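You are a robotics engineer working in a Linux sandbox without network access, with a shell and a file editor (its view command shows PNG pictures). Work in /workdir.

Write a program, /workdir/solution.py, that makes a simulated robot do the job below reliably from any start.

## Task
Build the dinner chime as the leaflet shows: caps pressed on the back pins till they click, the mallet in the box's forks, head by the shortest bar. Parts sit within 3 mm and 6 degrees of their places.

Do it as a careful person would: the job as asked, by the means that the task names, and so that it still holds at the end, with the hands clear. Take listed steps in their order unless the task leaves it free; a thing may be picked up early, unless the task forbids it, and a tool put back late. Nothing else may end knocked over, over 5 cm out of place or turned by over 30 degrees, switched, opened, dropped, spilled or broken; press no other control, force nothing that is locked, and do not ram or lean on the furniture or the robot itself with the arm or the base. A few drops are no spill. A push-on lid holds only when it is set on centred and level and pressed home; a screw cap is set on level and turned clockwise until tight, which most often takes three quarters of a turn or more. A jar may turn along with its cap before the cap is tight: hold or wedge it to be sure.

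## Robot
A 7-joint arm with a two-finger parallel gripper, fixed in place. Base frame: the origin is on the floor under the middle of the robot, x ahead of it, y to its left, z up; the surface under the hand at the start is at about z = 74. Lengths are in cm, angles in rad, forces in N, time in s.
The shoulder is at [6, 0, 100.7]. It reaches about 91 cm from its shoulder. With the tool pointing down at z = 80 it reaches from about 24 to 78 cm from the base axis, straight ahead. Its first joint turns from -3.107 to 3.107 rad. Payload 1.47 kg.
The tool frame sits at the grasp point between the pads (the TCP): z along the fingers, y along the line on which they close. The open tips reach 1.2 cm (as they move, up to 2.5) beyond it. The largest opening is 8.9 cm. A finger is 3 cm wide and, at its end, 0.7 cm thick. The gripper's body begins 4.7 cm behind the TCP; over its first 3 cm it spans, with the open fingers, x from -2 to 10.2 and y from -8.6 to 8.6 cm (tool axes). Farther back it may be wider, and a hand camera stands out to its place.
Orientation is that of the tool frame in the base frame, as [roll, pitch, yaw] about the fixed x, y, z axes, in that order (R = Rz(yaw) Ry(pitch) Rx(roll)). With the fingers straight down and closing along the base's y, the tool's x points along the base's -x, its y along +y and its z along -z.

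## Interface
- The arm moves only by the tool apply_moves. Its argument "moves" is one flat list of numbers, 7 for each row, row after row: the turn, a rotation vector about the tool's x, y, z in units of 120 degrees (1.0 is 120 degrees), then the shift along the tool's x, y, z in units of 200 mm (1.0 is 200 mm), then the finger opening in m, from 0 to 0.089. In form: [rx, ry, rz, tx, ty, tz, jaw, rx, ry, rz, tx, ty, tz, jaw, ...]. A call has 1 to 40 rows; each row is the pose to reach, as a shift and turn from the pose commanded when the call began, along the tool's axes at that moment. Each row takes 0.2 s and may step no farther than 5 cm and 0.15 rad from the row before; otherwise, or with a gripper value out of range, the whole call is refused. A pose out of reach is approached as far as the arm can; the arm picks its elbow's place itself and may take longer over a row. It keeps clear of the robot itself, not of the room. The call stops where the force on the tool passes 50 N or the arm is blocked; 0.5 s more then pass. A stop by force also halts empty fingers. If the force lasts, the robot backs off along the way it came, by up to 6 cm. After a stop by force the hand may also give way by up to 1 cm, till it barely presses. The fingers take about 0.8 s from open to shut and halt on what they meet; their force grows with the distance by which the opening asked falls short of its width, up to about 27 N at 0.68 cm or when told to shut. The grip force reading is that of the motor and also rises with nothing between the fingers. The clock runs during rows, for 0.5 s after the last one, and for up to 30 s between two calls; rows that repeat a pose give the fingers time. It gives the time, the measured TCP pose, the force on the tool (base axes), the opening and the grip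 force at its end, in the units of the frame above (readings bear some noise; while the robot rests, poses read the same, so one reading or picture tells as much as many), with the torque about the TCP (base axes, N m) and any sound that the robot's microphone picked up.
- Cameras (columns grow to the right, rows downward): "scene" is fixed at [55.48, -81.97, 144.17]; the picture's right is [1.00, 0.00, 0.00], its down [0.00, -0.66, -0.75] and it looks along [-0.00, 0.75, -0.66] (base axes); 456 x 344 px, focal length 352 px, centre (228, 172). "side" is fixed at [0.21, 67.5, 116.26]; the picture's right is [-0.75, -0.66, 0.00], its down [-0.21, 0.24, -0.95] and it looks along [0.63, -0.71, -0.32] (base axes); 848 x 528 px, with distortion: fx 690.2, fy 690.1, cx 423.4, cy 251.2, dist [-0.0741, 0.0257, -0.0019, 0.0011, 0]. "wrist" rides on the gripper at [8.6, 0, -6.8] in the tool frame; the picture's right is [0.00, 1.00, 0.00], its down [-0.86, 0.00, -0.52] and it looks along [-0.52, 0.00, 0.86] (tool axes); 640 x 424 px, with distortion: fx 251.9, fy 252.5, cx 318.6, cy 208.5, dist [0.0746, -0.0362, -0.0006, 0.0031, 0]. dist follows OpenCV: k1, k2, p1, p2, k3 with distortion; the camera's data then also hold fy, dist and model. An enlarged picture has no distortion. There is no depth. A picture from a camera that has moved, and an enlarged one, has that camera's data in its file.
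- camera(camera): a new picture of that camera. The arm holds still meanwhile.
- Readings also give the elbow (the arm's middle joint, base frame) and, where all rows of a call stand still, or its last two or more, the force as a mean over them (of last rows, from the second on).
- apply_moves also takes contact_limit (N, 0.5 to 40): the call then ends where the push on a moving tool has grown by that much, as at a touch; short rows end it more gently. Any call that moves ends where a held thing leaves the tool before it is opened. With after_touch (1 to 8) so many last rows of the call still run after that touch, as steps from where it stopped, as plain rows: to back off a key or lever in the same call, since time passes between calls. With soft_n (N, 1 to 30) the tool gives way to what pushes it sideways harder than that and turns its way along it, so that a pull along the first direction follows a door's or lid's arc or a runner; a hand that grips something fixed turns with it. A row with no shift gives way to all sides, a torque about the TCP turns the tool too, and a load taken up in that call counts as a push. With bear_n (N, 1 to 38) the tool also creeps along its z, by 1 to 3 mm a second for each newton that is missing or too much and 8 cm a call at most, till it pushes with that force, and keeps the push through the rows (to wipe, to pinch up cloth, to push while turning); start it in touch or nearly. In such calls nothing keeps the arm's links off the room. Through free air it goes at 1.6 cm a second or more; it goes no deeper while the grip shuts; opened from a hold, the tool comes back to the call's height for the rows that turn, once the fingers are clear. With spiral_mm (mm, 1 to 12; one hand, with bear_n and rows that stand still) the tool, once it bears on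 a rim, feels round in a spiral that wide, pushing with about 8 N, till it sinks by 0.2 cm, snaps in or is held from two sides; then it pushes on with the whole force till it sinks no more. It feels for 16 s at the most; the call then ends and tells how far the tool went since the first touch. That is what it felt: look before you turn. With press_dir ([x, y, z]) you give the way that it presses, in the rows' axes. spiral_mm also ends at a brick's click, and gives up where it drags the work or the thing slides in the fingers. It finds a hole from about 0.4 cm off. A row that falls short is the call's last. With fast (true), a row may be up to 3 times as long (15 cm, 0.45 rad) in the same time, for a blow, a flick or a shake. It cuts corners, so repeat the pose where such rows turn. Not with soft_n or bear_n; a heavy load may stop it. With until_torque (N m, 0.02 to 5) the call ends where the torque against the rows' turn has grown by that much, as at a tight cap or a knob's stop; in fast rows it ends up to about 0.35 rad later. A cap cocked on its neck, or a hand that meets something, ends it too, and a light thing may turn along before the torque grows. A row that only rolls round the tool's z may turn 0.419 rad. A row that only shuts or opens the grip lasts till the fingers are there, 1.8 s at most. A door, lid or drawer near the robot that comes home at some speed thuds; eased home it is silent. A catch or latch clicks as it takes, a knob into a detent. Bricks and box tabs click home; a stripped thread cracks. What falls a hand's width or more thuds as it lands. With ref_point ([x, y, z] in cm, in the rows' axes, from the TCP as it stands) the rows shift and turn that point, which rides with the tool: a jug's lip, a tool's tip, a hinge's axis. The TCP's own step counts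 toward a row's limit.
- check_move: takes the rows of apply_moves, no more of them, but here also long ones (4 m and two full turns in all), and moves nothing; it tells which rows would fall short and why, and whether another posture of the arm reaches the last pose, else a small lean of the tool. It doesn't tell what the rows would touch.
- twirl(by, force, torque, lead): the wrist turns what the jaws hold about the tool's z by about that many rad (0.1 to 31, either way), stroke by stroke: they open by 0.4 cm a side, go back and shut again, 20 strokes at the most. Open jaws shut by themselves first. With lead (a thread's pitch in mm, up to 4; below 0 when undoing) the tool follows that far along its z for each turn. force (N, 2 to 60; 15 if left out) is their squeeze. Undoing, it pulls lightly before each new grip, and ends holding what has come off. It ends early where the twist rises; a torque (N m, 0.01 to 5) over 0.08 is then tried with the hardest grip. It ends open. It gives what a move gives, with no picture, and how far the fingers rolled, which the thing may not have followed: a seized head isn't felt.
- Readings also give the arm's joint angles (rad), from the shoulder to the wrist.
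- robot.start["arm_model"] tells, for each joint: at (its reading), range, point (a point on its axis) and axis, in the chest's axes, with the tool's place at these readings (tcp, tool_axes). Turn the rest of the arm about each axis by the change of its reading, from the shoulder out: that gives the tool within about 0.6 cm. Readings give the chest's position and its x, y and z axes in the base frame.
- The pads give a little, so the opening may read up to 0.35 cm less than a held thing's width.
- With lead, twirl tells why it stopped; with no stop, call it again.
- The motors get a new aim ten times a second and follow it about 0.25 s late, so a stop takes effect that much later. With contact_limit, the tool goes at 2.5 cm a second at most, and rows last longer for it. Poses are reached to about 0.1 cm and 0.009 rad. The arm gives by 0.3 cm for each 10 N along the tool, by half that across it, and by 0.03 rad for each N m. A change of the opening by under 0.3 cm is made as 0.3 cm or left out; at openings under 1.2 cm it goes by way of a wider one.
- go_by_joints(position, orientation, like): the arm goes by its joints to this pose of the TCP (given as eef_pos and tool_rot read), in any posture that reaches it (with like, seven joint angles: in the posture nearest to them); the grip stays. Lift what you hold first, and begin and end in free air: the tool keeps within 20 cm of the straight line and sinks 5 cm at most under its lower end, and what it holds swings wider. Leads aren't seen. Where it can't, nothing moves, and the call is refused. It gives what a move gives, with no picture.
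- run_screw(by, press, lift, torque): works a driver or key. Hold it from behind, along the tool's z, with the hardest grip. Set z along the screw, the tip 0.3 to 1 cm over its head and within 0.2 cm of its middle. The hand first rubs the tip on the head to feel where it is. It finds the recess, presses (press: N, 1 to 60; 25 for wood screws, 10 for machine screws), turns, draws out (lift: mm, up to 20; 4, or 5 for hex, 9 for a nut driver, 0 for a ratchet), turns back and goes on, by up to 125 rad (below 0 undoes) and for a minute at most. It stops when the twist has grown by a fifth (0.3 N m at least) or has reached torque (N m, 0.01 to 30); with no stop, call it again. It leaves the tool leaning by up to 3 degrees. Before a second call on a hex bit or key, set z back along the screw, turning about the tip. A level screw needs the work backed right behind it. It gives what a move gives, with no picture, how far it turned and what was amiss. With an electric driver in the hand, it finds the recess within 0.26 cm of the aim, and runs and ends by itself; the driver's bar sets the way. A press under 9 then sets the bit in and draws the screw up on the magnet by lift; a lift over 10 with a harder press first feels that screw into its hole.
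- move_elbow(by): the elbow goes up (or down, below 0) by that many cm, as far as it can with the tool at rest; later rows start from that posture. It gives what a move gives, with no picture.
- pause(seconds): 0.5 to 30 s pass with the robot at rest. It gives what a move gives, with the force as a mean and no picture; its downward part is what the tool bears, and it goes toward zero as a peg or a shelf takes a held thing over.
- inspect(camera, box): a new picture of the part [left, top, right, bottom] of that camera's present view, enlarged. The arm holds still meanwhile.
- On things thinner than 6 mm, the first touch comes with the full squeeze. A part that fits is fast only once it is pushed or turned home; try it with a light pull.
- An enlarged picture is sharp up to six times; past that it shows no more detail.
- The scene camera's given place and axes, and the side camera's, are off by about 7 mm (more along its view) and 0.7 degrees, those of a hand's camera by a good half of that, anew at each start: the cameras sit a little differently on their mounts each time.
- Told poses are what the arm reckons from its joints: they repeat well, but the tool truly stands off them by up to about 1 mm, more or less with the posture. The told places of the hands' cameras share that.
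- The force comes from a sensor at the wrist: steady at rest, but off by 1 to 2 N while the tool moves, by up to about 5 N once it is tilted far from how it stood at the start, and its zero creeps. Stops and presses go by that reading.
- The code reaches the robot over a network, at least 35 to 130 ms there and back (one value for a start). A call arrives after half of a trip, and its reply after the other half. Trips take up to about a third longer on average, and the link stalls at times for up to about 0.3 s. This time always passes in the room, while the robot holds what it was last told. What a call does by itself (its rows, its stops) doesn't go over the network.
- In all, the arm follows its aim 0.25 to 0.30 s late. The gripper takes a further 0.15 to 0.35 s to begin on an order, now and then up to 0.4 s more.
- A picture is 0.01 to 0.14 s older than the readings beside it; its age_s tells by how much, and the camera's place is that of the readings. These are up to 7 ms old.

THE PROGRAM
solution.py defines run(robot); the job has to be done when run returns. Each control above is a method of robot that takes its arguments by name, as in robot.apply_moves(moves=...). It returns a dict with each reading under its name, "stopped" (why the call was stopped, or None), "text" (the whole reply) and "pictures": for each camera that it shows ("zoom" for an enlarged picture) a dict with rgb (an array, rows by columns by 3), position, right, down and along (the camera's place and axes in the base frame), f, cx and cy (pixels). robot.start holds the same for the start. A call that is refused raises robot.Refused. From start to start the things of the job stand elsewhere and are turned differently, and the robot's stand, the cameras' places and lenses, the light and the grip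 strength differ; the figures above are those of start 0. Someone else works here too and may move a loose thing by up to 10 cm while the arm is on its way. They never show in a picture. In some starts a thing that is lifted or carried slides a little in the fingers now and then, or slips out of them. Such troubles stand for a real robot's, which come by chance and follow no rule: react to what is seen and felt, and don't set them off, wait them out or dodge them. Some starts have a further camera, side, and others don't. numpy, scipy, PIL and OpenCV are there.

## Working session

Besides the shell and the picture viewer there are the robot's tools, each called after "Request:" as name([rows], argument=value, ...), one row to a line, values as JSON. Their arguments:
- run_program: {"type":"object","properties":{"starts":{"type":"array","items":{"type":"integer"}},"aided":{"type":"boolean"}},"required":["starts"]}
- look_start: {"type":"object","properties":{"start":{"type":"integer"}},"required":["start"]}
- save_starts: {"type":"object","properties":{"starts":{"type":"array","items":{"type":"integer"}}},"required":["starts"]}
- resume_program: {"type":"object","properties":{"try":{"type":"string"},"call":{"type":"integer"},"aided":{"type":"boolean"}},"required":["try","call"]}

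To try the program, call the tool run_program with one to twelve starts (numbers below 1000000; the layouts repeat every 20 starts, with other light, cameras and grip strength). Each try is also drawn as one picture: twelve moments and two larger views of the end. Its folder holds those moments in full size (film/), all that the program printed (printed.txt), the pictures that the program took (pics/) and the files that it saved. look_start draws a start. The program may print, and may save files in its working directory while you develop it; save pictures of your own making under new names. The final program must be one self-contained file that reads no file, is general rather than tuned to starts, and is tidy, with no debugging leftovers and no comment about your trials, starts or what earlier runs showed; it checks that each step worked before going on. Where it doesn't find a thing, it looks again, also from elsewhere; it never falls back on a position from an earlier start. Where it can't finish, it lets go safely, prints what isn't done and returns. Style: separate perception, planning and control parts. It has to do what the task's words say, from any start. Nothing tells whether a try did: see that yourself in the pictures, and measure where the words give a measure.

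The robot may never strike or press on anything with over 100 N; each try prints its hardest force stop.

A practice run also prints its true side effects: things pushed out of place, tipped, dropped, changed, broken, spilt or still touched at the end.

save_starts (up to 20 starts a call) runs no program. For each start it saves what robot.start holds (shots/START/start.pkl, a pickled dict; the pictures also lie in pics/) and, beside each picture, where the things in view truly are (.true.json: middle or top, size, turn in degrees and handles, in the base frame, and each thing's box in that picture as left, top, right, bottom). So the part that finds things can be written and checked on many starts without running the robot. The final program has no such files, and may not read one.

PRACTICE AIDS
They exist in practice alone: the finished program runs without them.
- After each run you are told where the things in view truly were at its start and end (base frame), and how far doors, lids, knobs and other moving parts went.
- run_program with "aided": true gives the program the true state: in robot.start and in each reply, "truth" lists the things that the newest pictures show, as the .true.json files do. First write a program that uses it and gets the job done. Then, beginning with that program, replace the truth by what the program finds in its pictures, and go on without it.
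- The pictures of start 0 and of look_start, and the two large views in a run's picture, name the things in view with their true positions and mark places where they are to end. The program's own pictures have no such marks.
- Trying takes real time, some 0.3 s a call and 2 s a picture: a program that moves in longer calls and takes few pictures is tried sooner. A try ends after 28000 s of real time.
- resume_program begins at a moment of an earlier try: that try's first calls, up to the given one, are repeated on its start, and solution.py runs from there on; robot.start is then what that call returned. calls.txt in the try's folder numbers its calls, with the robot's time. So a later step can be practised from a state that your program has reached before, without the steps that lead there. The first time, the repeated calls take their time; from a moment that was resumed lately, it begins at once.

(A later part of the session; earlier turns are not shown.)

```bash
cd /workdir; ls -la . src tools runs; wc -l src/*.py; cat src/10_model.py src/15_kit.py
```

```text
.:
total 44
drwxr-xr-x  9 agent agent 4096 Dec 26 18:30 .
drwxr-xr-x 22 root  root  4096 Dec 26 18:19 ..
drwxr-xr-x  2 agent agent 4096 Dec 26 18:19 pics
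drwxr-xr-x 18 agent agent 4096 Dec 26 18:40 runs
drwxr-xr-x 22 agent agent 4096 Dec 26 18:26 shots
-rw-r--r--  1 agent agent 4644 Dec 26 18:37 solution.py
drwxr-xr-x  2 agent agent 4096 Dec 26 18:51 src
drwxr-xr-x  3 agent agent 4096 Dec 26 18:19 start0
drwxr-xr-x  2 agent agent 4096 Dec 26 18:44 tools
drwxr-xr-x  2 agent agent 4096 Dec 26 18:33 viz

runs:
total 72
drwxr-xr-x 18 agent agent 4096 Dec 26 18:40 .
drwxr-xr-x  9 agent agent 4096 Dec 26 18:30 ..
drwxr-xr-x  3 agent agent 4096 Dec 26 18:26 002_start1
drwxr-xr-x  4 agent agent 4096 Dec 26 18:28 003_start0
drwxr-xr-x  4 agent agent 4096 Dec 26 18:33 004_start0
drwxr-xr-x  4 agent agent 4096 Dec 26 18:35 005_start0
drwxr-xr-x  4 agent agent 4096 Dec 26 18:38 006_start22
drwxr-xr-x  4 agent agent 4096 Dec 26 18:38 006_start28
drwxr-xr-x  4 agent agent 4096 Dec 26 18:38 006_start31
drwxr-xr-x  4 agent agent 4096 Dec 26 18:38 006_start37
drwxr-xr-x  4 agent agent 4096 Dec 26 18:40 007_start21
drwxr-xr-x  4 agent agent 4096 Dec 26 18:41 007_start23
drwxr-xr-x  4 agent agent 4096 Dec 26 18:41 007_start24
drwxr-xr-x  4 agent agent 4096 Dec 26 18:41 007_start26
drwxr-xr-x  4 agent agent 4096 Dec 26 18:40 007_start32
drwxr-xr-x  4 agent agent 4096 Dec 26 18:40 007_start33
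drwxr-xr-x  4 agent agent 4096 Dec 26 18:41 007_start34
drwxr-xr-x  4 agent agent 4096 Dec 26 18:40 007_start35

src:
total 80
drwxr-xr-x 2 agent agent  4096 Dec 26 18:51 .
drwxr-xr-x 9 agent agent  4096 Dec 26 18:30 ..
-rw-r--r-- 1 agent agent  2322 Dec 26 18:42 10_model.py
-rw-r--r-- 1 agent agent  4120 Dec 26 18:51 15_kit.py
-rw-r--r-- 1 agent agent 14253 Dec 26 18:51 20_view.py
-rw-r--r-- 1 agent agent  8430 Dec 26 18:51 25_detect.py
-rw-r--r-- 1 agent agent  5911 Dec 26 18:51 30_scene.py
-rw-r--r-- 1 agent agent 10490 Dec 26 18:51 40_plan.py
-rw-r--r-- 1 agent agent  5571 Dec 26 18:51 50_arm.py
-rw-r--r-- 1 agent agent  3023 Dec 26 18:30 probe_base.py

tools:
total 28
drwxr-xr-x 2 agent agent 4096 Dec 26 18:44 .
drwxr-xr-x 9 agent agent 4096 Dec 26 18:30 ..
-rw-r--r-- 1 agent agent  575 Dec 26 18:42 data.py
-rw-r--r-- 1 agent agent 1096 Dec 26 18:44 draw.py
-rw-r--r-- 1 agent agent  988 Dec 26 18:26 mont.py
-rw-r--r-- 1 agent agent  524 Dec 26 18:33 tile.py
-rw-r--r-- 1 agent agent  843 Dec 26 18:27 tr.py
   83 src/10_model.py
   99 src/15_kit.py
  264 src/20_view.py
  169 src/25_detect.py
  111 src/30_scene.py
  216 src/40_plan.py
  129 src/50_arm.py
   54 src/probe_base.py
 1125 total
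"""Build the dinner chime: strips on the pin rows, bars on the pins, caps on the back pins, mallet in the forks.

Parts of this file: geometry, the kit's shapes, perception, planning, control, and the job itself.
Lengths are in cm and angles in rad; poses are 4 x 4 matrices in the base frame.
"""
import math
from dataclasses import dataclass, field

import cv2
import numpy as np
from scipy.spatial.transform import Rotation

rad = math.radians

# ---------------------------------------------------------------------------------------------------------------------
# Geometry
# ---------------------------------------------------------------------------------------------------------------------

UP = np.array([0.0, 0.0, 1.0])


def wrap(angle):
    return (angle + math.pi) % (2 * math.pi) - math.pi


def pose_of(rotation, position):
    pose = np.eye(4)
    pose[:3, :3] = rotation
    pose[:3, 3] = position
    return pose


def twist(six):
    """The pose made of a shift (first three) and a rotation vector (last three)."""
    return pose_of(cv2.Rodrigues(np.array(six[3:], float))[0], six[:3])


def flat_pose(x, y, z, yaw=0.0):
    return twist([x, y, z, 0.0, 0.0, yaw])


def inverse(pose):
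    return pose_of(pose[:3, :3].T, -pose[:3, :3].T @ pose[:3, 3])


def apply(pose, points):
    return np.asarray(points, float) @ pose[:3, :3].T + pose[:3, 3]


def shifted(pose, shift):
    return pose_of(pose[:3, :3], pose[:3, 3] + shift)


def yaw_of(pose):
    return math.atan2(pose[1, 0], pose[0, 0])


def tilt_of(pose):
    return math.acos(np.clip(pose[2, 2], -1, 1))


def turn_between(a, b):
    return Rotation.from_matrix(a[:3, :3].T @ b[:3, :3]).as_rotvec()


def gap_xy(a, b):
    return math.hypot(a[0, 3] - b[0, 3], a[1, 3] - b[1, 3])


def cuboid(size, centre=(0, 0, 0)):
    signs = np.array([[x, y, z] for x in (-1, 1) for y in (-1, 1) for z in (-1, 1)])
    return signs * np.array(size) / 2 + centre


def ring(radius, centre=(0, 0, 0), count=20):
    angles = np.arange(count) * 2 * math.pi / count
    return np.column_stack([radius * np.cos(angles), radius * np.sin(angles), np.zeros(count)]) + centre


def ball(radius, centre):
    return np.vstack([ring(radius * math.cos(a), np.add(centre, UP * radius * math.sin(a)), 24)
                      for a in np.linspace(-1.45, 1.45, 13)])


# ---------------------------------------------------------------------------------------------------------------------
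# The kit and the hand
# ---------------------------------------------------------------------------------------------------------------------

TABLE_Z = 74.0
BOX_SIZE = (27.0, 25.0, 4.0)
BOX_HEIGHT = 4.3
PIN_HEIGHT = 2.8
BAR_LENGTHS = (19.0, 17.0, 15.0, 13.0)
BAR_XS = (-8.4, -2.8, 2.8, 8.4)
BAR_ROW_Y = 1.5
BAR_HOLE_SHARE = 0.276
SOUND_HOLE_RADIUS = 1.1
RACK_HEIGHT = 1.4
MALLET_SEAT = (0.05, -10.92, 2.1)
FORK_XS = (-6.47, 6.03)
HEAD_X, HEAD_RADIUS, SHAFT_END = 8.5, 1.35, 7.2


@dataclass(eq=False)
class Piece:
    """A convex body (or a flat patch) of one shade, whose outline is searched for in pictures."""
    points: np.ndarray
    shade: str
    spacing: float
    top_only: bool = False


@dataclass(eq=False)
class Shape:
    """A kind of thing. Parts have their origin in the middle and x along their length."""
    kind: str
    size: tuple
    pieces: list
    holes: tuple = ()


def cylinder_along_x(radius, start, end):
    return np.vstack([ring(radius, (0, 0, x), 16)[:, [2, 0, 1]] for x in (start, end)])


BOX = Shape("box", BOX_SIZE,
            [Piece(cuboid(BOX_SIZE, (0, 0, -BOX_SIZE[2] / 2)), "wood", 0.5, top_only=True)]
            + [Piece(ring(SOUND_HOLE_RADIUS, (x, BAR_ROW_Y, 0), 24), "hole", 0.3) for x in BAR_XS])
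STRIP = Shape("strip", (21.0, 1.8, 1.0), [Piece(cuboid((21.0, 1.8, 1.0)), "green", 0.25)], (-8.44, -2.81, 2.81, 8.44))
BARS = [Shape("bar", (length, 3.2, 0.6), [Piece(cuboid((length, 3.2, 0.6)), "brass", 0.25)],
              (-BAR_HOLE_SHARE * length, BAR_HOLE_SHARE * length)) for length in BAR_LENGTHS]
CAP = Shape("cap", (1.6, 1.6, 1.6),
            [Piece(np.vstack([ring(0.8, (0, 0, -0.8)), ring(0.8, (0, 0, 0.5)), ring(0.55, (0, 0, 0.8))]), "red", 0.12)])
MALLET = Shape("mallet", (19.7, 1.0, 1.0),
               [Piece(cylinder_along_x(0.5, -9.85, SHAFT_END), "tan", 0.3), Piece(ball(HEAD_RADIUS, (HEAD_X, 0, 0)), "dark", 0.15)])


def pin_xy(column, back):
    """Where a pin stands on the box. The box's origin is the middle of its top, with y toward the back."""
    return BAR_XS[column], BAR_ROW_Y + (1 if back else -1) * BAR_HOLE_SHARE * BAR_LENGTHS[column]


@dataclass(eq=False)
class Step:
    """One part of the leaflet's build, with its seat in the box's frame."""
    name: str
    shape: Shape
    seat: np.ndarray
    entry: float            # how far over its seat the part first meets a pin or fork


def leaflet_steps():
    steps = []
    for back, name in ((True, "back"), (False, "front")):
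        (x0, y0), (x1, y1) = pin_xy(0, back), pin_xy(3, back)
        seat = flat_pose((x0 + x1) / 2, (y0 + y1) / 2, 0.5, math.atan2(y1 - y0, x1 - x0))
        steps.append(Step(f"{name} cushion strip", STRIP, seat, PIN_HEIGHT))
    names = ("longest", "long", "short", "shortest")
    for name, bar, x in zip(names, BARS, BAR_XS):
        steps.append(Step(f"{name} bar", bar, flat_pose(x, BAR_ROW_Y, 1.3, math.pi / 2), PIN_HEIGHT - 1.0))
    for column, name in enumerate(names):
        steps.append(Step(f"cap of the {name} bar", CAP, flat_pose(*pin_xy(column, True), 2.4), PIN_HEIGHT - 1.6))
    return steps + [Step("mallet", MALLET, flat_pose(*MALLET_SEAT), 1.2)]


def tip_length(opening):
    """How far the finger tips reach beyond the TCP."""
    return float(np.interp(opening, [0.0, 1.8, 3.0, 4.2, 6.0, 8.9], [2.46, 2.54, 2.5, 2.4, 2.13, 1.25]))


def finger_hulls(opening):
    """Convex bodies, in the tool frame, that hold all that the hand camera sees of the two fingers."""
    tip, inner = tip_length(opening), opening / 2
    hulls = []
    for side in (-1, 1):
        pad = [[x, side * y, z] for x in (-1.75, 1.75)
               for y, z in ((inner - 0.1, tip + 0.1), (inner + 0.95, tip + 0.1), (inner - 0.1, tip - 6.5), (inner + 1.6, tip - 4.5))]
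        links = [[x, side * y, z] for x in (-2.0, 2.0)
                 for y, z in ((inner + 0.1, tip - 4.2), (inner + 2.0, tip - 4.0), (inner - 0.2, tip - 7.5), (7.5, -5.5), (0.0, -6.0))]
        hulls += [np.array(pad), np.array(links)]
    return hulls
```

```bash
cd /workdir; cat src/20_view.py src/25_detect.py
```

```text
# ---------------------------------------------------------------------------------------------------------------------
# Perception: pictures
# ---------------------------------------------------------------------------------------------------------------------

def ramp(value, low, high):
    return np.clip((value - low) / (high - low), 0.0, 1.0)


def hull_seen_from(eye, points):
    """The corners of a convex body's outline as seen from a point, in clockwise order on the picture."""
    rays = points - eye
    rays /= np.linalg.norm(rays, axis=1, keepdims=True)
    along = rays.mean(axis=0)
    along /= np.linalg.norm(along)
    right = np.cross(along, np.eye(3)[np.argmin(np.abs(along))])
    right /= np.linalg.norm(right)
    flat = np.column_stack([rays @ right, rays @ np.cross(along, right)]) / np.maximum(rays @ along, 0.02)[:, None]
    return cv2.convexHull((flat * 1000).astype(np.float32), clockwise=False, returnPoints=False)[:, 0]


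def behind_hull(eye, hull, points):
    """Which of the points lie within the outline of a convex body, as seen from the eye."""
    corners = hull[hull_seen_from(eye, hull)] - eye
    normals = np.cross(corners, np.roll(corners, -1, axis=0))
    return np.all((points - eye) @ normals.T > 0, axis=1)


def told_pose(picture):
    axes = np.column_stack([picture["right"], picture["down"], picture["along"]])
    return pose_of(Rotation.from_matrix(axes).as_matrix(), picture["position"])


class Mount:
    """How the hand camera truly sits, as a correction to its told pose."""

    def __init__(self):
        self.error = np.eye(4)


class View:
    """One picture of the hand camera, with its geometry and its colours relative to the table's."""

    def __init__(self, picture, tool, opening, mount):
        self.rgb = np.asarray(picture["rgb"], np.float32)
        self.told = told_pose(picture)
        self.tool, self.mount = tool, mount
        self.focal = picture["f"]
        self.matrix = np.array([[picture["f"], 0, picture["cx"] - 0.5],
                                [0, picture.get("fy", picture["f"]), picture["cy"] - 0.5], [0, 0, 1]])
        self.dist = np.array(picture.get("dist", np.zeros(5)), float)
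        self.screens = [apply(tool, hull) for hull in finger_hulls(opening)]
        self.smooth = cv2.GaussianBlur(np.sqrt(self.rgb + 8), (0, 0), 0.7)
        self._shades = {}
        self._measure_colours()

    def _measure_colours(self):
        image = cv2.GaussianBlur(self.rgb, (0, 0), 0.8) + 6
        redness, yellowness = np.log(image[..., 0] / image[..., 1]), np.log(image[..., 1] / image[..., 2])
        light = image.mean(axis=2)
        creamy = (np.abs(redness - 0.06) < 0.16) & (np.abs(yellowness - 0.19) < 0.17) & (light > 90)
        table = creamy & (image.max(axis=2) < 257)
        if table.sum() > 3000:
            self.redness = redness - np.median(redness[table])
            self.yellowness = yellowness - np.median(yellowness[table])
            self.light = light / np.median(light[creamy])
        else:
            self.redness, self.yellowness, self.light = redness - 0.06, yellowness - 0.19, light / 220

    def shade(self, name):
        """How much each pixel looks like the named material, from 0 to 1."""
        if name not in self._shades:
            r, y, light = self.redness, self.yellowness, self.light
            lit = ramp(light, 0.08, 0.16)
            rules = {
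                "green": lambda: ramp(-r, 0.2, 0.45) * ramp(y, -0.1, 0.05),
                "red": lambda: ramp(r - np.maximum(y, 0), 0.35, 0.65) * ramp(r, 0.45, 0.65) * lit,
                "gold": lambda: ramp(y - np.maximum(r, 0), 0.25, 0.45) * ramp(r, -0.2, -0.05) * lit,
                "brass": lambda: np.maximum(self.shade("gold"), ramp(self.rgb[..., :2].min(axis=2), 225, 250) * ramp(light, 1.0, 1.1)),
                "wood": lambda: ramp(r, 0.1, 0.24) * ramp(-r, -0.75, -0.6) * ramp(-y, -0.6, -0.45) * ramp(-light, -0.8, -0.6) * lit,
                "tan": lambda: ramp(r, 0.05, 0.15) * ramp(y, 0.08, 0.2) * ramp(-y, -0.7, -0.55) * ramp(light, 0.3, 0.45) * ramp(r - y, 0.2, 0.05),
                "dark": lambda: ramp(-light, -0.5, -0.35) * ramp(-np.abs(r), -0.25, -0.12) * ramp(-y, -0.2, -0.05),
                "hole": lambda: ramp(-light, -0.28, -0.16),
                "table": lambda: ramp(-np.abs(r), -0.2, -0.12) * ramp(-np.abs(y), -0.3, -0.2) * ramp(light, 0.35, 0.5),
            }
            self._shades[name] = rules[name]().astype(np.float32)
        return self._shades[name]

    @property
    def pose(self):
        return self.told @ self.mount.error

    @property
    def eye(self):
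        return self.pose[:3, 3]

    def project(self, points, pose=None):
        """Pixels and depths of base-frame points."""
        local = apply(inverse(self.pose if pose is None else pose), points)
        depth = local[:, 2]
        x, y = np.clip(local[:, :2] / np.maximum(depth, 1e-3)[:, None], -1.5, 1.5).T
        k1, k2, p1, p2, k3 = self.dist[:5]
        r2 = x * x + y * y
        gain = 1 + r2 * (k1 + r2 * (k2 + r2 * k3))
        bent = np.column_stack([x * gain + 2 * p1 * x * y + p2 * (r2 + 2 * x * x),
                                y * gain + p1 * (r2 + 2 * y * y) + 2 * p2 * x * y])
        bent[r2 > 2.3] = 9.0
        return bent * np.diag(self.matrix)[:2] + self.matrix[:2, 2], depth

    def on_plane(self, pixels, z):
        """Where the rays through these pixels meet a level plane."""
        flat = cv2.undistortPoints(np.asarray(pixels, np.float64).reshape(-1, 1, 2), self.matrix, self.dist)[:, 0]
        rays = np.column_stack([flat, np.ones(len(flat))]) @ self.pose[:3, :3].T
        return self.eye + rays * ((z - self.eye[2]) / np.minimum(rays[:, 2], -0.05))[:, None]

    def sees(self, points, screens=(), border=4, past_fingers=False):
        """Which base-frame points are in the picture and hidden neither by the fingers nor by the given bodies."""
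        pixels, depth = self.project(points)
        height, width = self.rgb.shape[:2]
        seen = (depth > 2) & np.all((pixels >= border) & (pixels <= [width - 1 - border, height - 1 - border]), axis=1)
        for hull in list(screens) + ([] if past_fingers else self.screens):
            seen &= ~behind_hull(self.eye, hull, points)
        return seen

    def sample(self, image, pixels):
        pixels = np.asarray(pixels, np.float32)
        grid = pixels if pixels.ndim == 3 else pixels[None]
        values = cv2.remap(image, grid[..., 0], grid[..., 1], cv2.INTER_LINEAR, borderMode=cv2.BORDER_REPLICATE)
        return values if pixels.ndim == 3 else values[0]

    def share(self, name, points, screens=()):
        """The mean likeness to a material at those of the points that can be seen, or None if too few can."""
        seen = self.sees(points, screens)
        if seen.sum() < 0.3 * len(points):
            return None
        return float(self.sample(self.shade(name), self.project(points[seen])[0]).mean())

    def plan_map(self, image, z, origin, cell, count):
        """The image laid out on a level plane (rows along y, columns along x), and where it is known."""
        ys, xs = np.mgrid[0:count, 0:count] * cell
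        points = np.column_stack([xs.ravel() + origin[0], ys.ravel() + origin[1], np.full(xs.size, z)])
        known = self.sees(points).reshape(count, count)
        return self.sample(image, self.project(points)[0].reshape(count, count, 2)) * known, known


# ---------------------------------------------------------------------------------------------------------------------
# Perception: fitting shapes to their outlines
# ---------------------------------------------------------------------------------------------------------------------

ON_TABLE = (2.0, 2.0, 0.02, 0.002, 0.002, 0.3)
MOUNT_SPREAD = np.array([0.3, 0.3, 0.6, 0.008, 0.008, 0.008])


@dataclass
class Fit:
    """A pose, with how well the pictures bear it out."""
    pose: np.ndarray
    support: float          # share of the visible outline that was found where the pose puts it
    seen: float             # share of the outline that was visible
    spread: np.ndarray      # how uncertain the pose's six numbers remain
    error: float = 0.0      # of the outline, in pixels


def solids(shape, pose):
    return [apply(pose, piece.points) for piece in shape.pieces if piece.shade != "hole"]


def outline_points(piece, eye):
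    """Points along a piece's outline as seen from the eye, and the outline's direction there (both in its own frame)."""
    corners = piece.points[hull_seen_from(eye, piece.points)]
    steps = np.roll(corners, -1, axis=0) - corners
    lengths = np.linalg.norm(steps, axis=1)
    ends = np.cumsum(lengths)
    marks = np.arange(piece.spacing / 2, ends[-1], piece.spacing)
    edge = np.searchsorted(ends, marks)
    points = corners[edge] + steps[edge] * (1 - (ends[edge] - marks) / lengths[edge])[:, None]
    keep = points[:, 2] > piece.points[:, 2].max() - 1e-6 if piece.top_only else np.ones(len(points), bool)
    return points[keep], (steps[edge] / lengths[edge, None])[keep]


def find_edges(view, shade, pixels, normals, reach):
    """Along each normal, the offset in pixels of the best step from the shade to anything else, and its strength."""
    half = math.ceil(reach.max()) + 4
    offsets = np.arange(-2 * half, 2 * half + 1) / 2
    grid = pixels[:, None] + normals[:, None] * offsets[None, :, None]
    colour, likeness = view.sample(view.smooth, grid), view.sample(view.shade(shade), grid)
    step = np.linalg.norm(colour[:, 6:-2] - colour[:, 2:-6], axis=2)
    inside, outside, offsets = likeness[:, :-8], likeness[:, 8:], offsets[4:-4]
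    peak = np.zeros(step.shape, bool)
    peak[:, 1:-1] = (step[:, 1:-1] >= step[:, :-2]) & (step[:, 1:-1] > step[:, 2:])
    strength = np.minimum(step, 3.0) / 3.0 * (0.2 + 0.8 * inside) * (1 - 0.8 * outside) * peak
    strength *= np.abs(offsets) <= reach[:, None]
    best = np.clip(np.argmax(strength * np.exp(-0.5 * (offsets / reach[:, None]) ** 2), axis=1), 1, len(offsets) - 2)
    rows = np.arange(len(best))
    before, at, after = step[rows, best - 1], step[rows, best], step[rows, best + 1]
    shift = np.clip(0.5 * (before - after) / np.minimum(before - 2 * at + after, -1e-6), -0.5, 0.5)
    return offsets[best] + shift / 2, strength[rows, best]


def match_outline(shape, pose, view, reach_cm, screens, past_fingers):
    """Outline points of the shape that the view shows, each with the edge found near it."""
    eye = apply(inverse(pose), view.eye)
    bodies = solids(shape, pose)
    found, total = [], 0
    for index, piece in enumerate(shape.pieces):
        points, tangents = outline_points(piece, eye)
        total += len(points)
        others = [body for k, body in enumerate(bodies) if k != index and piece.shade != "hole"]
        seen = view.sees(apply(pose, points), list(screens) + others, 4, past_fingers) if len(points) else np.zeros(0, bool)
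        if not seen.any():
            continue
        points, tangents = points[seen], tangents[seen]
        pixels, depth = view.project(apply(pose, points))
        along = view.project(apply(pose, points + 0.05 * tangents))[0] - pixels
        scale = np.linalg.norm(along, axis=1) + 1e-9
        normals = np.column_stack([along[:, 1], -along[:, 0]]) / scale[:, None]
        offset, strength = find_edges(view, piece.shade, pixels, normals, np.clip(reach_cm * view.focal / depth, 2.0, 40.0))
        worth = np.minimum(scale / 0.05 * piece.spacing / 3.0, 1.0)
        found.append((points, pixels + normals * offset[:, None], normals, strength, worth))
    return ([np.concatenate(column) for column in zip(*found)] if found else None), total


def fit_shape(shape, guess, views, freedom=ON_TABLE, reaches=(0.8, 0.4, 0.2, 0.1), screens=(), mount=None,
              past_fingers=False):
    """Move the shape till its outline meets the edges in the views.

    `freedom` is how far it may plausibly be from the guess, in its own frame. With `mount`, the way in which the
    camera sits on the hand is fitted too. `past_fingers` is for a thing between the pads, which they cannot hide.
    """
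    spread = np.array(freedom, float)
    params = np.zeros(6)
    if mount is not None:
        spread = np.concatenate([spread, MOUNT_SPREAD])
        params = np.concatenate([params, mount.error[:3, 3], turn_between(np.eye(4), mount.error)])
    for reach in reaches:
        matches = [(view,) + match_outline(shape, guess @ twist(params[:6]), view, reach, screens, past_fingers) for view in views]
        total = sum(match[2] for match in matches)
        matches = [(view, found) for view, found, _ in matches if found is not None]
        if not matches:
            return Fit(guess, 0.0, 0.0, spread[:6])

        def misses(values):
            pose = guess @ twist(values[:6])
            error = None if mount is None else twist(values[6:])
            return np.concatenate([
                ((view.project(apply(pose, found[0]), None if error is None else view.told @ error)[0] - found[1]) * found[2]).sum(axis=1)
                for view, found in matches])

        strength, worth = (np.concatenate([found[k] for _, found in matches]) for k in (3, 4))
        pixels_per_cm = np.concatenate([view.focal / view.project(apply(guess, found[0]))[1] for view, found in matches])
        for narrowing in (1.0, 0.5, 0.3, 0.2):
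            miss = misses(params)
            slopes = np.column_stack([(misses(params + 1e-4 * axis) - miss) / 1e-4 for axis in np.eye(len(params))])
            tolerance = np.maximum(reach * np.abs(pixels_per_cm) * narrowing, 0.7)
            weight = ramp(strength, 0.03, 0.3) * worth / (1 + (miss / tolerance) ** 2) ** 2
            normal = slopes.T @ (slopes * weight[:, None]) + np.diag(spread ** -2)
            params = params - np.linalg.solve(normal, slopes.T @ (weight * miss) + params / spread ** 2)
        if mount is not None:
            mount.error = twist(params[6:])
    miss = misses(params)
    agrees = (np.abs(miss) < 1.3) & (strength > 0.06)
    return Fit(guess @ twist(params[:6]), float(worth[agrees].sum() / worth.sum()), len(miss) / max(total, 1),
               np.sqrt(np.diag(np.linalg.inv(normal)))[:6], float(np.sqrt(np.mean(miss[agrees] ** 2))) if agrees.any() else 9.0)


# ---------------------------------------------------------------------------------------------------------------------
# Perception: finding things
# ---------------------------------------------------------------------------------------------------------------------

SHOULDER = np.array([6.0, 0.0, 100.7])
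FARTHEST = 93.0
SHADE_OF = {"strip": "green", "bar": "gold", "cap": "red", "mallet": "tan"}
LAID_OUT_AT = {"strip": 0.5, "bar": RACK_HEIGHT + 0.3, "cap": 0.8, "mallet": 2.55}
IN_HAND = {"strip": (1.5, 0.2, 0.3, 0.01, 0.15, 0.03), "bar": (1.5, 0.2, 0.3, 0.01, 0.15, 0.03),
           "cap": (0.4, 0.2, 0.2, 0.005, 0.04, 0.001), "mallet": (1.5, 0.2, 0.3, 0.001, 0.15, 0.03)}


@dataclass
class Blob:
    """A patch of one shade, laid out on a level plane."""
    centre: np.ndarray
    yaw: float
    length: float
    width: float
    area: float
    whole: bool


def radius_of(point):
    return math.hypot(point[0] - SHOULDER[0], point[1] - SHOULDER[1])


def azimuth_of(point):
    return math.atan2(point[1] - SHOULDER[1], point[0] - SHOULDER[0])


def find_blobs(view, shade, z, least_pixels=12):
    _, labels, stats, _ = cv2.connectedComponentsWithStats((view.shade(shade) > 0.5).astype(np.uint8), connectivity=4)
    blobs = []
    for label in np.flatnonzero(stats[:, cv2.CC_STAT_AREA] >= least_pixels):
        if label == 0:
            continue
        contours, _ = cv2.findContours((labels == label).astype(np.uint8), cv2.RETR_EXTERNAL, cv2.CHAIN_APPROX_NONE)
        points = view.on_plane(max(contours, key=len)[:, 0], z)
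        flat = points[:, :2].astype(np.float32)
        (x, y), (a, b), degrees = cv2.minAreaRect(flat)
        if radius_of((x, y)) > FARTHEST:
            continue
        pixel = np.linalg.norm(np.array([x, y, z]) - view.eye) / view.focal
        blobs.append(Blob(np.array([x, y, z]), rad(degrees) + (0 if a >= b else math.pi / 2), max(a, b) + pixel,
                          min(a, b) + pixel, cv2.contourArea(flat), bool(view.sees(points, border=1).all())))
    return blobs


def slide_along(view, blob, shapes):
    """Which of the long, holed shapes the blob is a part of, and where along its axis that shape lies.

    The holes decide, since glare, a finger or the picture's border may cut the blob short.
    """
    axis = flat_pose(*(blob.centre + UP * shapes[0].size[2] / 2), blob.yaw)
    step, width = 0.1, shapes[0].size[1]
    xs = np.arange(-240, 241) * step

    def profile(image, y):
        return view.sample(image, view.project(apply(axis, np.column_stack([xs, np.full(len(xs), y), 0 * xs])))[0])

    seen = view.sees(apply(axis, np.column_stack([xs, 0 * xs, 0 * xs])), border=2)
    darkest = np.min([profile(view.light, y) for y in np.linspace(-0.15, 0.15, 5) * width], axis=0)
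    dots = np.clip(1 - darkest / np.maximum(np.minimum(np.roll(darkest, 8), np.roll(darkest, -8)), 0.02), 0, 0.5) * 2
    likeness = np.max([profile(view.shade(shapes[0].pieces[0].shade), y * width) for y in (-0.27, 0.27)], axis=0)
    best = (0.0, None)
    for shape in shapes:
        length = shape.size[0]
        play = (length - blob.length) / 2 + 1.0
        for centre in np.arange(-play, play, step):
            holes = np.round((centre + np.array(shape.holes)) / step).astype(int) + len(xs) // 2
            holes = holes[seen[holes]]
            out = np.abs(xs - centre) - length / 2
            inside, beyond = seen & (out < -0.3), seen & (out > 0.6) & (out < 1.6)
            if len(holes) < 2 or np.sort(dots[holes])[-2] < 0.25:
                continue
            score = dots[holes].mean() + likeness[inside].mean() - (0.5 * likeness[beyond].mean() if beyond.any() else 0.2)
            if score > best[0]:
                best = (score, (shape, flat_pose(*blob.centre, blob.yaw) @ flat_pose(centre, 0, 0)))
    return best[1]


def guess_parts(view, kind, z):
    """The shapes and rough poses of the parts of this kind in the view, were their middles at this height."""
    guesses = []
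    for blob in find_blobs(view, SHADE_OF[kind], z):
        slant = np.linalg.norm(blob.centre[:2] - view.eye[:2]) / (view.eye[2] - z)
        pose = flat_pose(*blob.centre, blob.yaw)
        if kind == "cap":
            if 0.9 < blob.width < 2.6 and blob.length < 2.6 + 2.5 * slant:
                guesses.append((CAP, pose))
        elif kind == "mallet":
            if 9.0 < blob.length < 19.5 and blob.width < 2.2 + slant:
                for flip in (0.0, math.pi):
                    turned = pose @ flat_pose(0, 0, 0, flip) @ flat_pose(blob.length / 2 - SHAFT_END, 0, 0)
                    if (view.share("dark", apply(turned, ring(0.8, (HEAD_X, 0, 0), 12))) or 0) > 0.5:
                        guesses.append((MALLET, turned))
        else:
            shapes = BARS if kind == "bar" else [STRIP]
            length, width, height = shapes[0].size
            if 5.0 < blob.length < length + 2.0 and 0.6 * width < blob.width < width + 0.8 + 1.3 * height * slant:
                guesses += filter(None, [slide_along(view, blob, shapes)])
    return guesses


def fit_lying(shape, guess, views, reaches=(0.8, 0.4, 0.2, 0.1)):
    """The pose of a part that lies level at the guess's height."""
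    freedom = ON_TABLE[:5] + (0.002,) if shape.kind == "cap" else ON_TABLE
    return fit_shape(shape, guess, views, freedom, reaches)


def find_parts(view, kind, z):
    fits = [(shape, fit_lying(shape, guess, [view])) for shape, guess in guess_parts(view, kind, z)]
    return [(shape, fit) for shape, fit in fits if fit.support > 0.65 and fit.seen > 0.5]


def fit_in_hand(shape, grip, view):
    """The pose of the held part, which may have slid or tipped between the pads since it was last seen."""
    guess = view.tool @ grip
    between = shape is CAP
    fit = fit_shape(shape, guess, [view], IN_HAND[shape.kind], (0.5, 0.3, 0.15, 0.08, 0.04), past_fingers=between)
    if fit.support > 0.85 and fit.spread[0] < 0.04:
        return fit
    pad = apply(inverse(grip), UP * 1.5)
    slides, tips = ((-0.5, 0.0, 0.5), (0.0,)) if between else ((-2.0, -1.0, 0.0, 1.0, 2.0), (-0.3, -0.15, 0.0, 0.15, 0.3))
    starts = [guess @ twist([*pad, 0, tip, 0]) @ twist([slide - pad[0], -pad[1], -pad[2], 0, 0, 0])
              for slide in slides for tip in tips]
    fits = [fit_shape(shape, start, [view], IN_HAND[shape.kind], (0.7, 0.3, 0.1, 0.04), past_fingers=between) for start in starts]
    return max([fit] + fits, key=lambda fit: fit.support * min(fit.seen, 0.5) - 0.2 * min(fit.spread[0], 0.2))


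def frame_template(yaw, cell):
    """Positive just inside the box's outline and negative just outside of it."""
    half = math.ceil(21.5 / cell)
    ys, xs = np.mgrid[-half:half + 1, -half:half + 1] * cell
    u, v = xs * math.cos(yaw) + ys * math.sin(yaw), ys * math.cos(yaw) - xs * math.sin(yaw)
    out = np.maximum(np.abs(u) - BOX_SIZE[0] / 2, np.abs(v) - BOX_SIZE[1] / 2)
    inner, outer = (out < 0) & (out > -2.0), (out > 0) & (out < 2.0)
    return (inner / inner.sum() - outer / outer.sum()).astype(np.float32)


def find_box(view, top_z, yaw_hint=None):
    """The box's pose from one view. The sound holes tell its front from its back unless a rough turn is known."""
    cell, count = 0.5, 220
    origin = view.eye[:2] - cell * count / 2
    wood, known = view.plan_map(view.shade("wood") - 0.5, top_z, origin, cell, count)
    best = (0.0, None)
    for yaw in np.radians(np.arange(0, 180, 4)):
        template = frame_template(yaw, cell)
        _, score, _, (column, row) = cv2.minMaxLoc(cv2.matchTemplate(wood, template, cv2.TM_CCORR))
        if score > best[0]:
            x, y = origin + (np.array([column, row]) + len(template) // 2) * cell
            best = (score, flat_pose(x, y, top_z, yaw))
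    if best[0] < 0.45:
        return None
    guesses = [best[1] @ flat_pose(0, 0, 0, k * math.pi / 2) for k in range(4)]
    if yaw_hint is not None:
        guesses = [min(guesses, key=lambda guess: abs(wrap(yaw_of(guess) - yaw_hint)))]
    fits = [fit_shape(BOX, guess, [view], (2.0, 2.0, 0.5, 0.01, 0.01, 0.1), (1.8, 1.0, 0.6, 0.3)) for guess in guesses]
    if yaw_hint is None:
        holes = np.vstack([ring(0.5, (x, BAR_ROW_Y, 0), 6) for x in BAR_XS])
        fits = [fit for fit in fits if (view.share("hole", apply(fit.pose, holes)) or 0) > 0.7]
    if not fits:
        return None
    fit = max(fits, key=lambda fit: fit.support)
    fit.pose = flat_pose(*fit.pose[:2, 3], top_z, yaw_of(fit.pose))
    return fit
```

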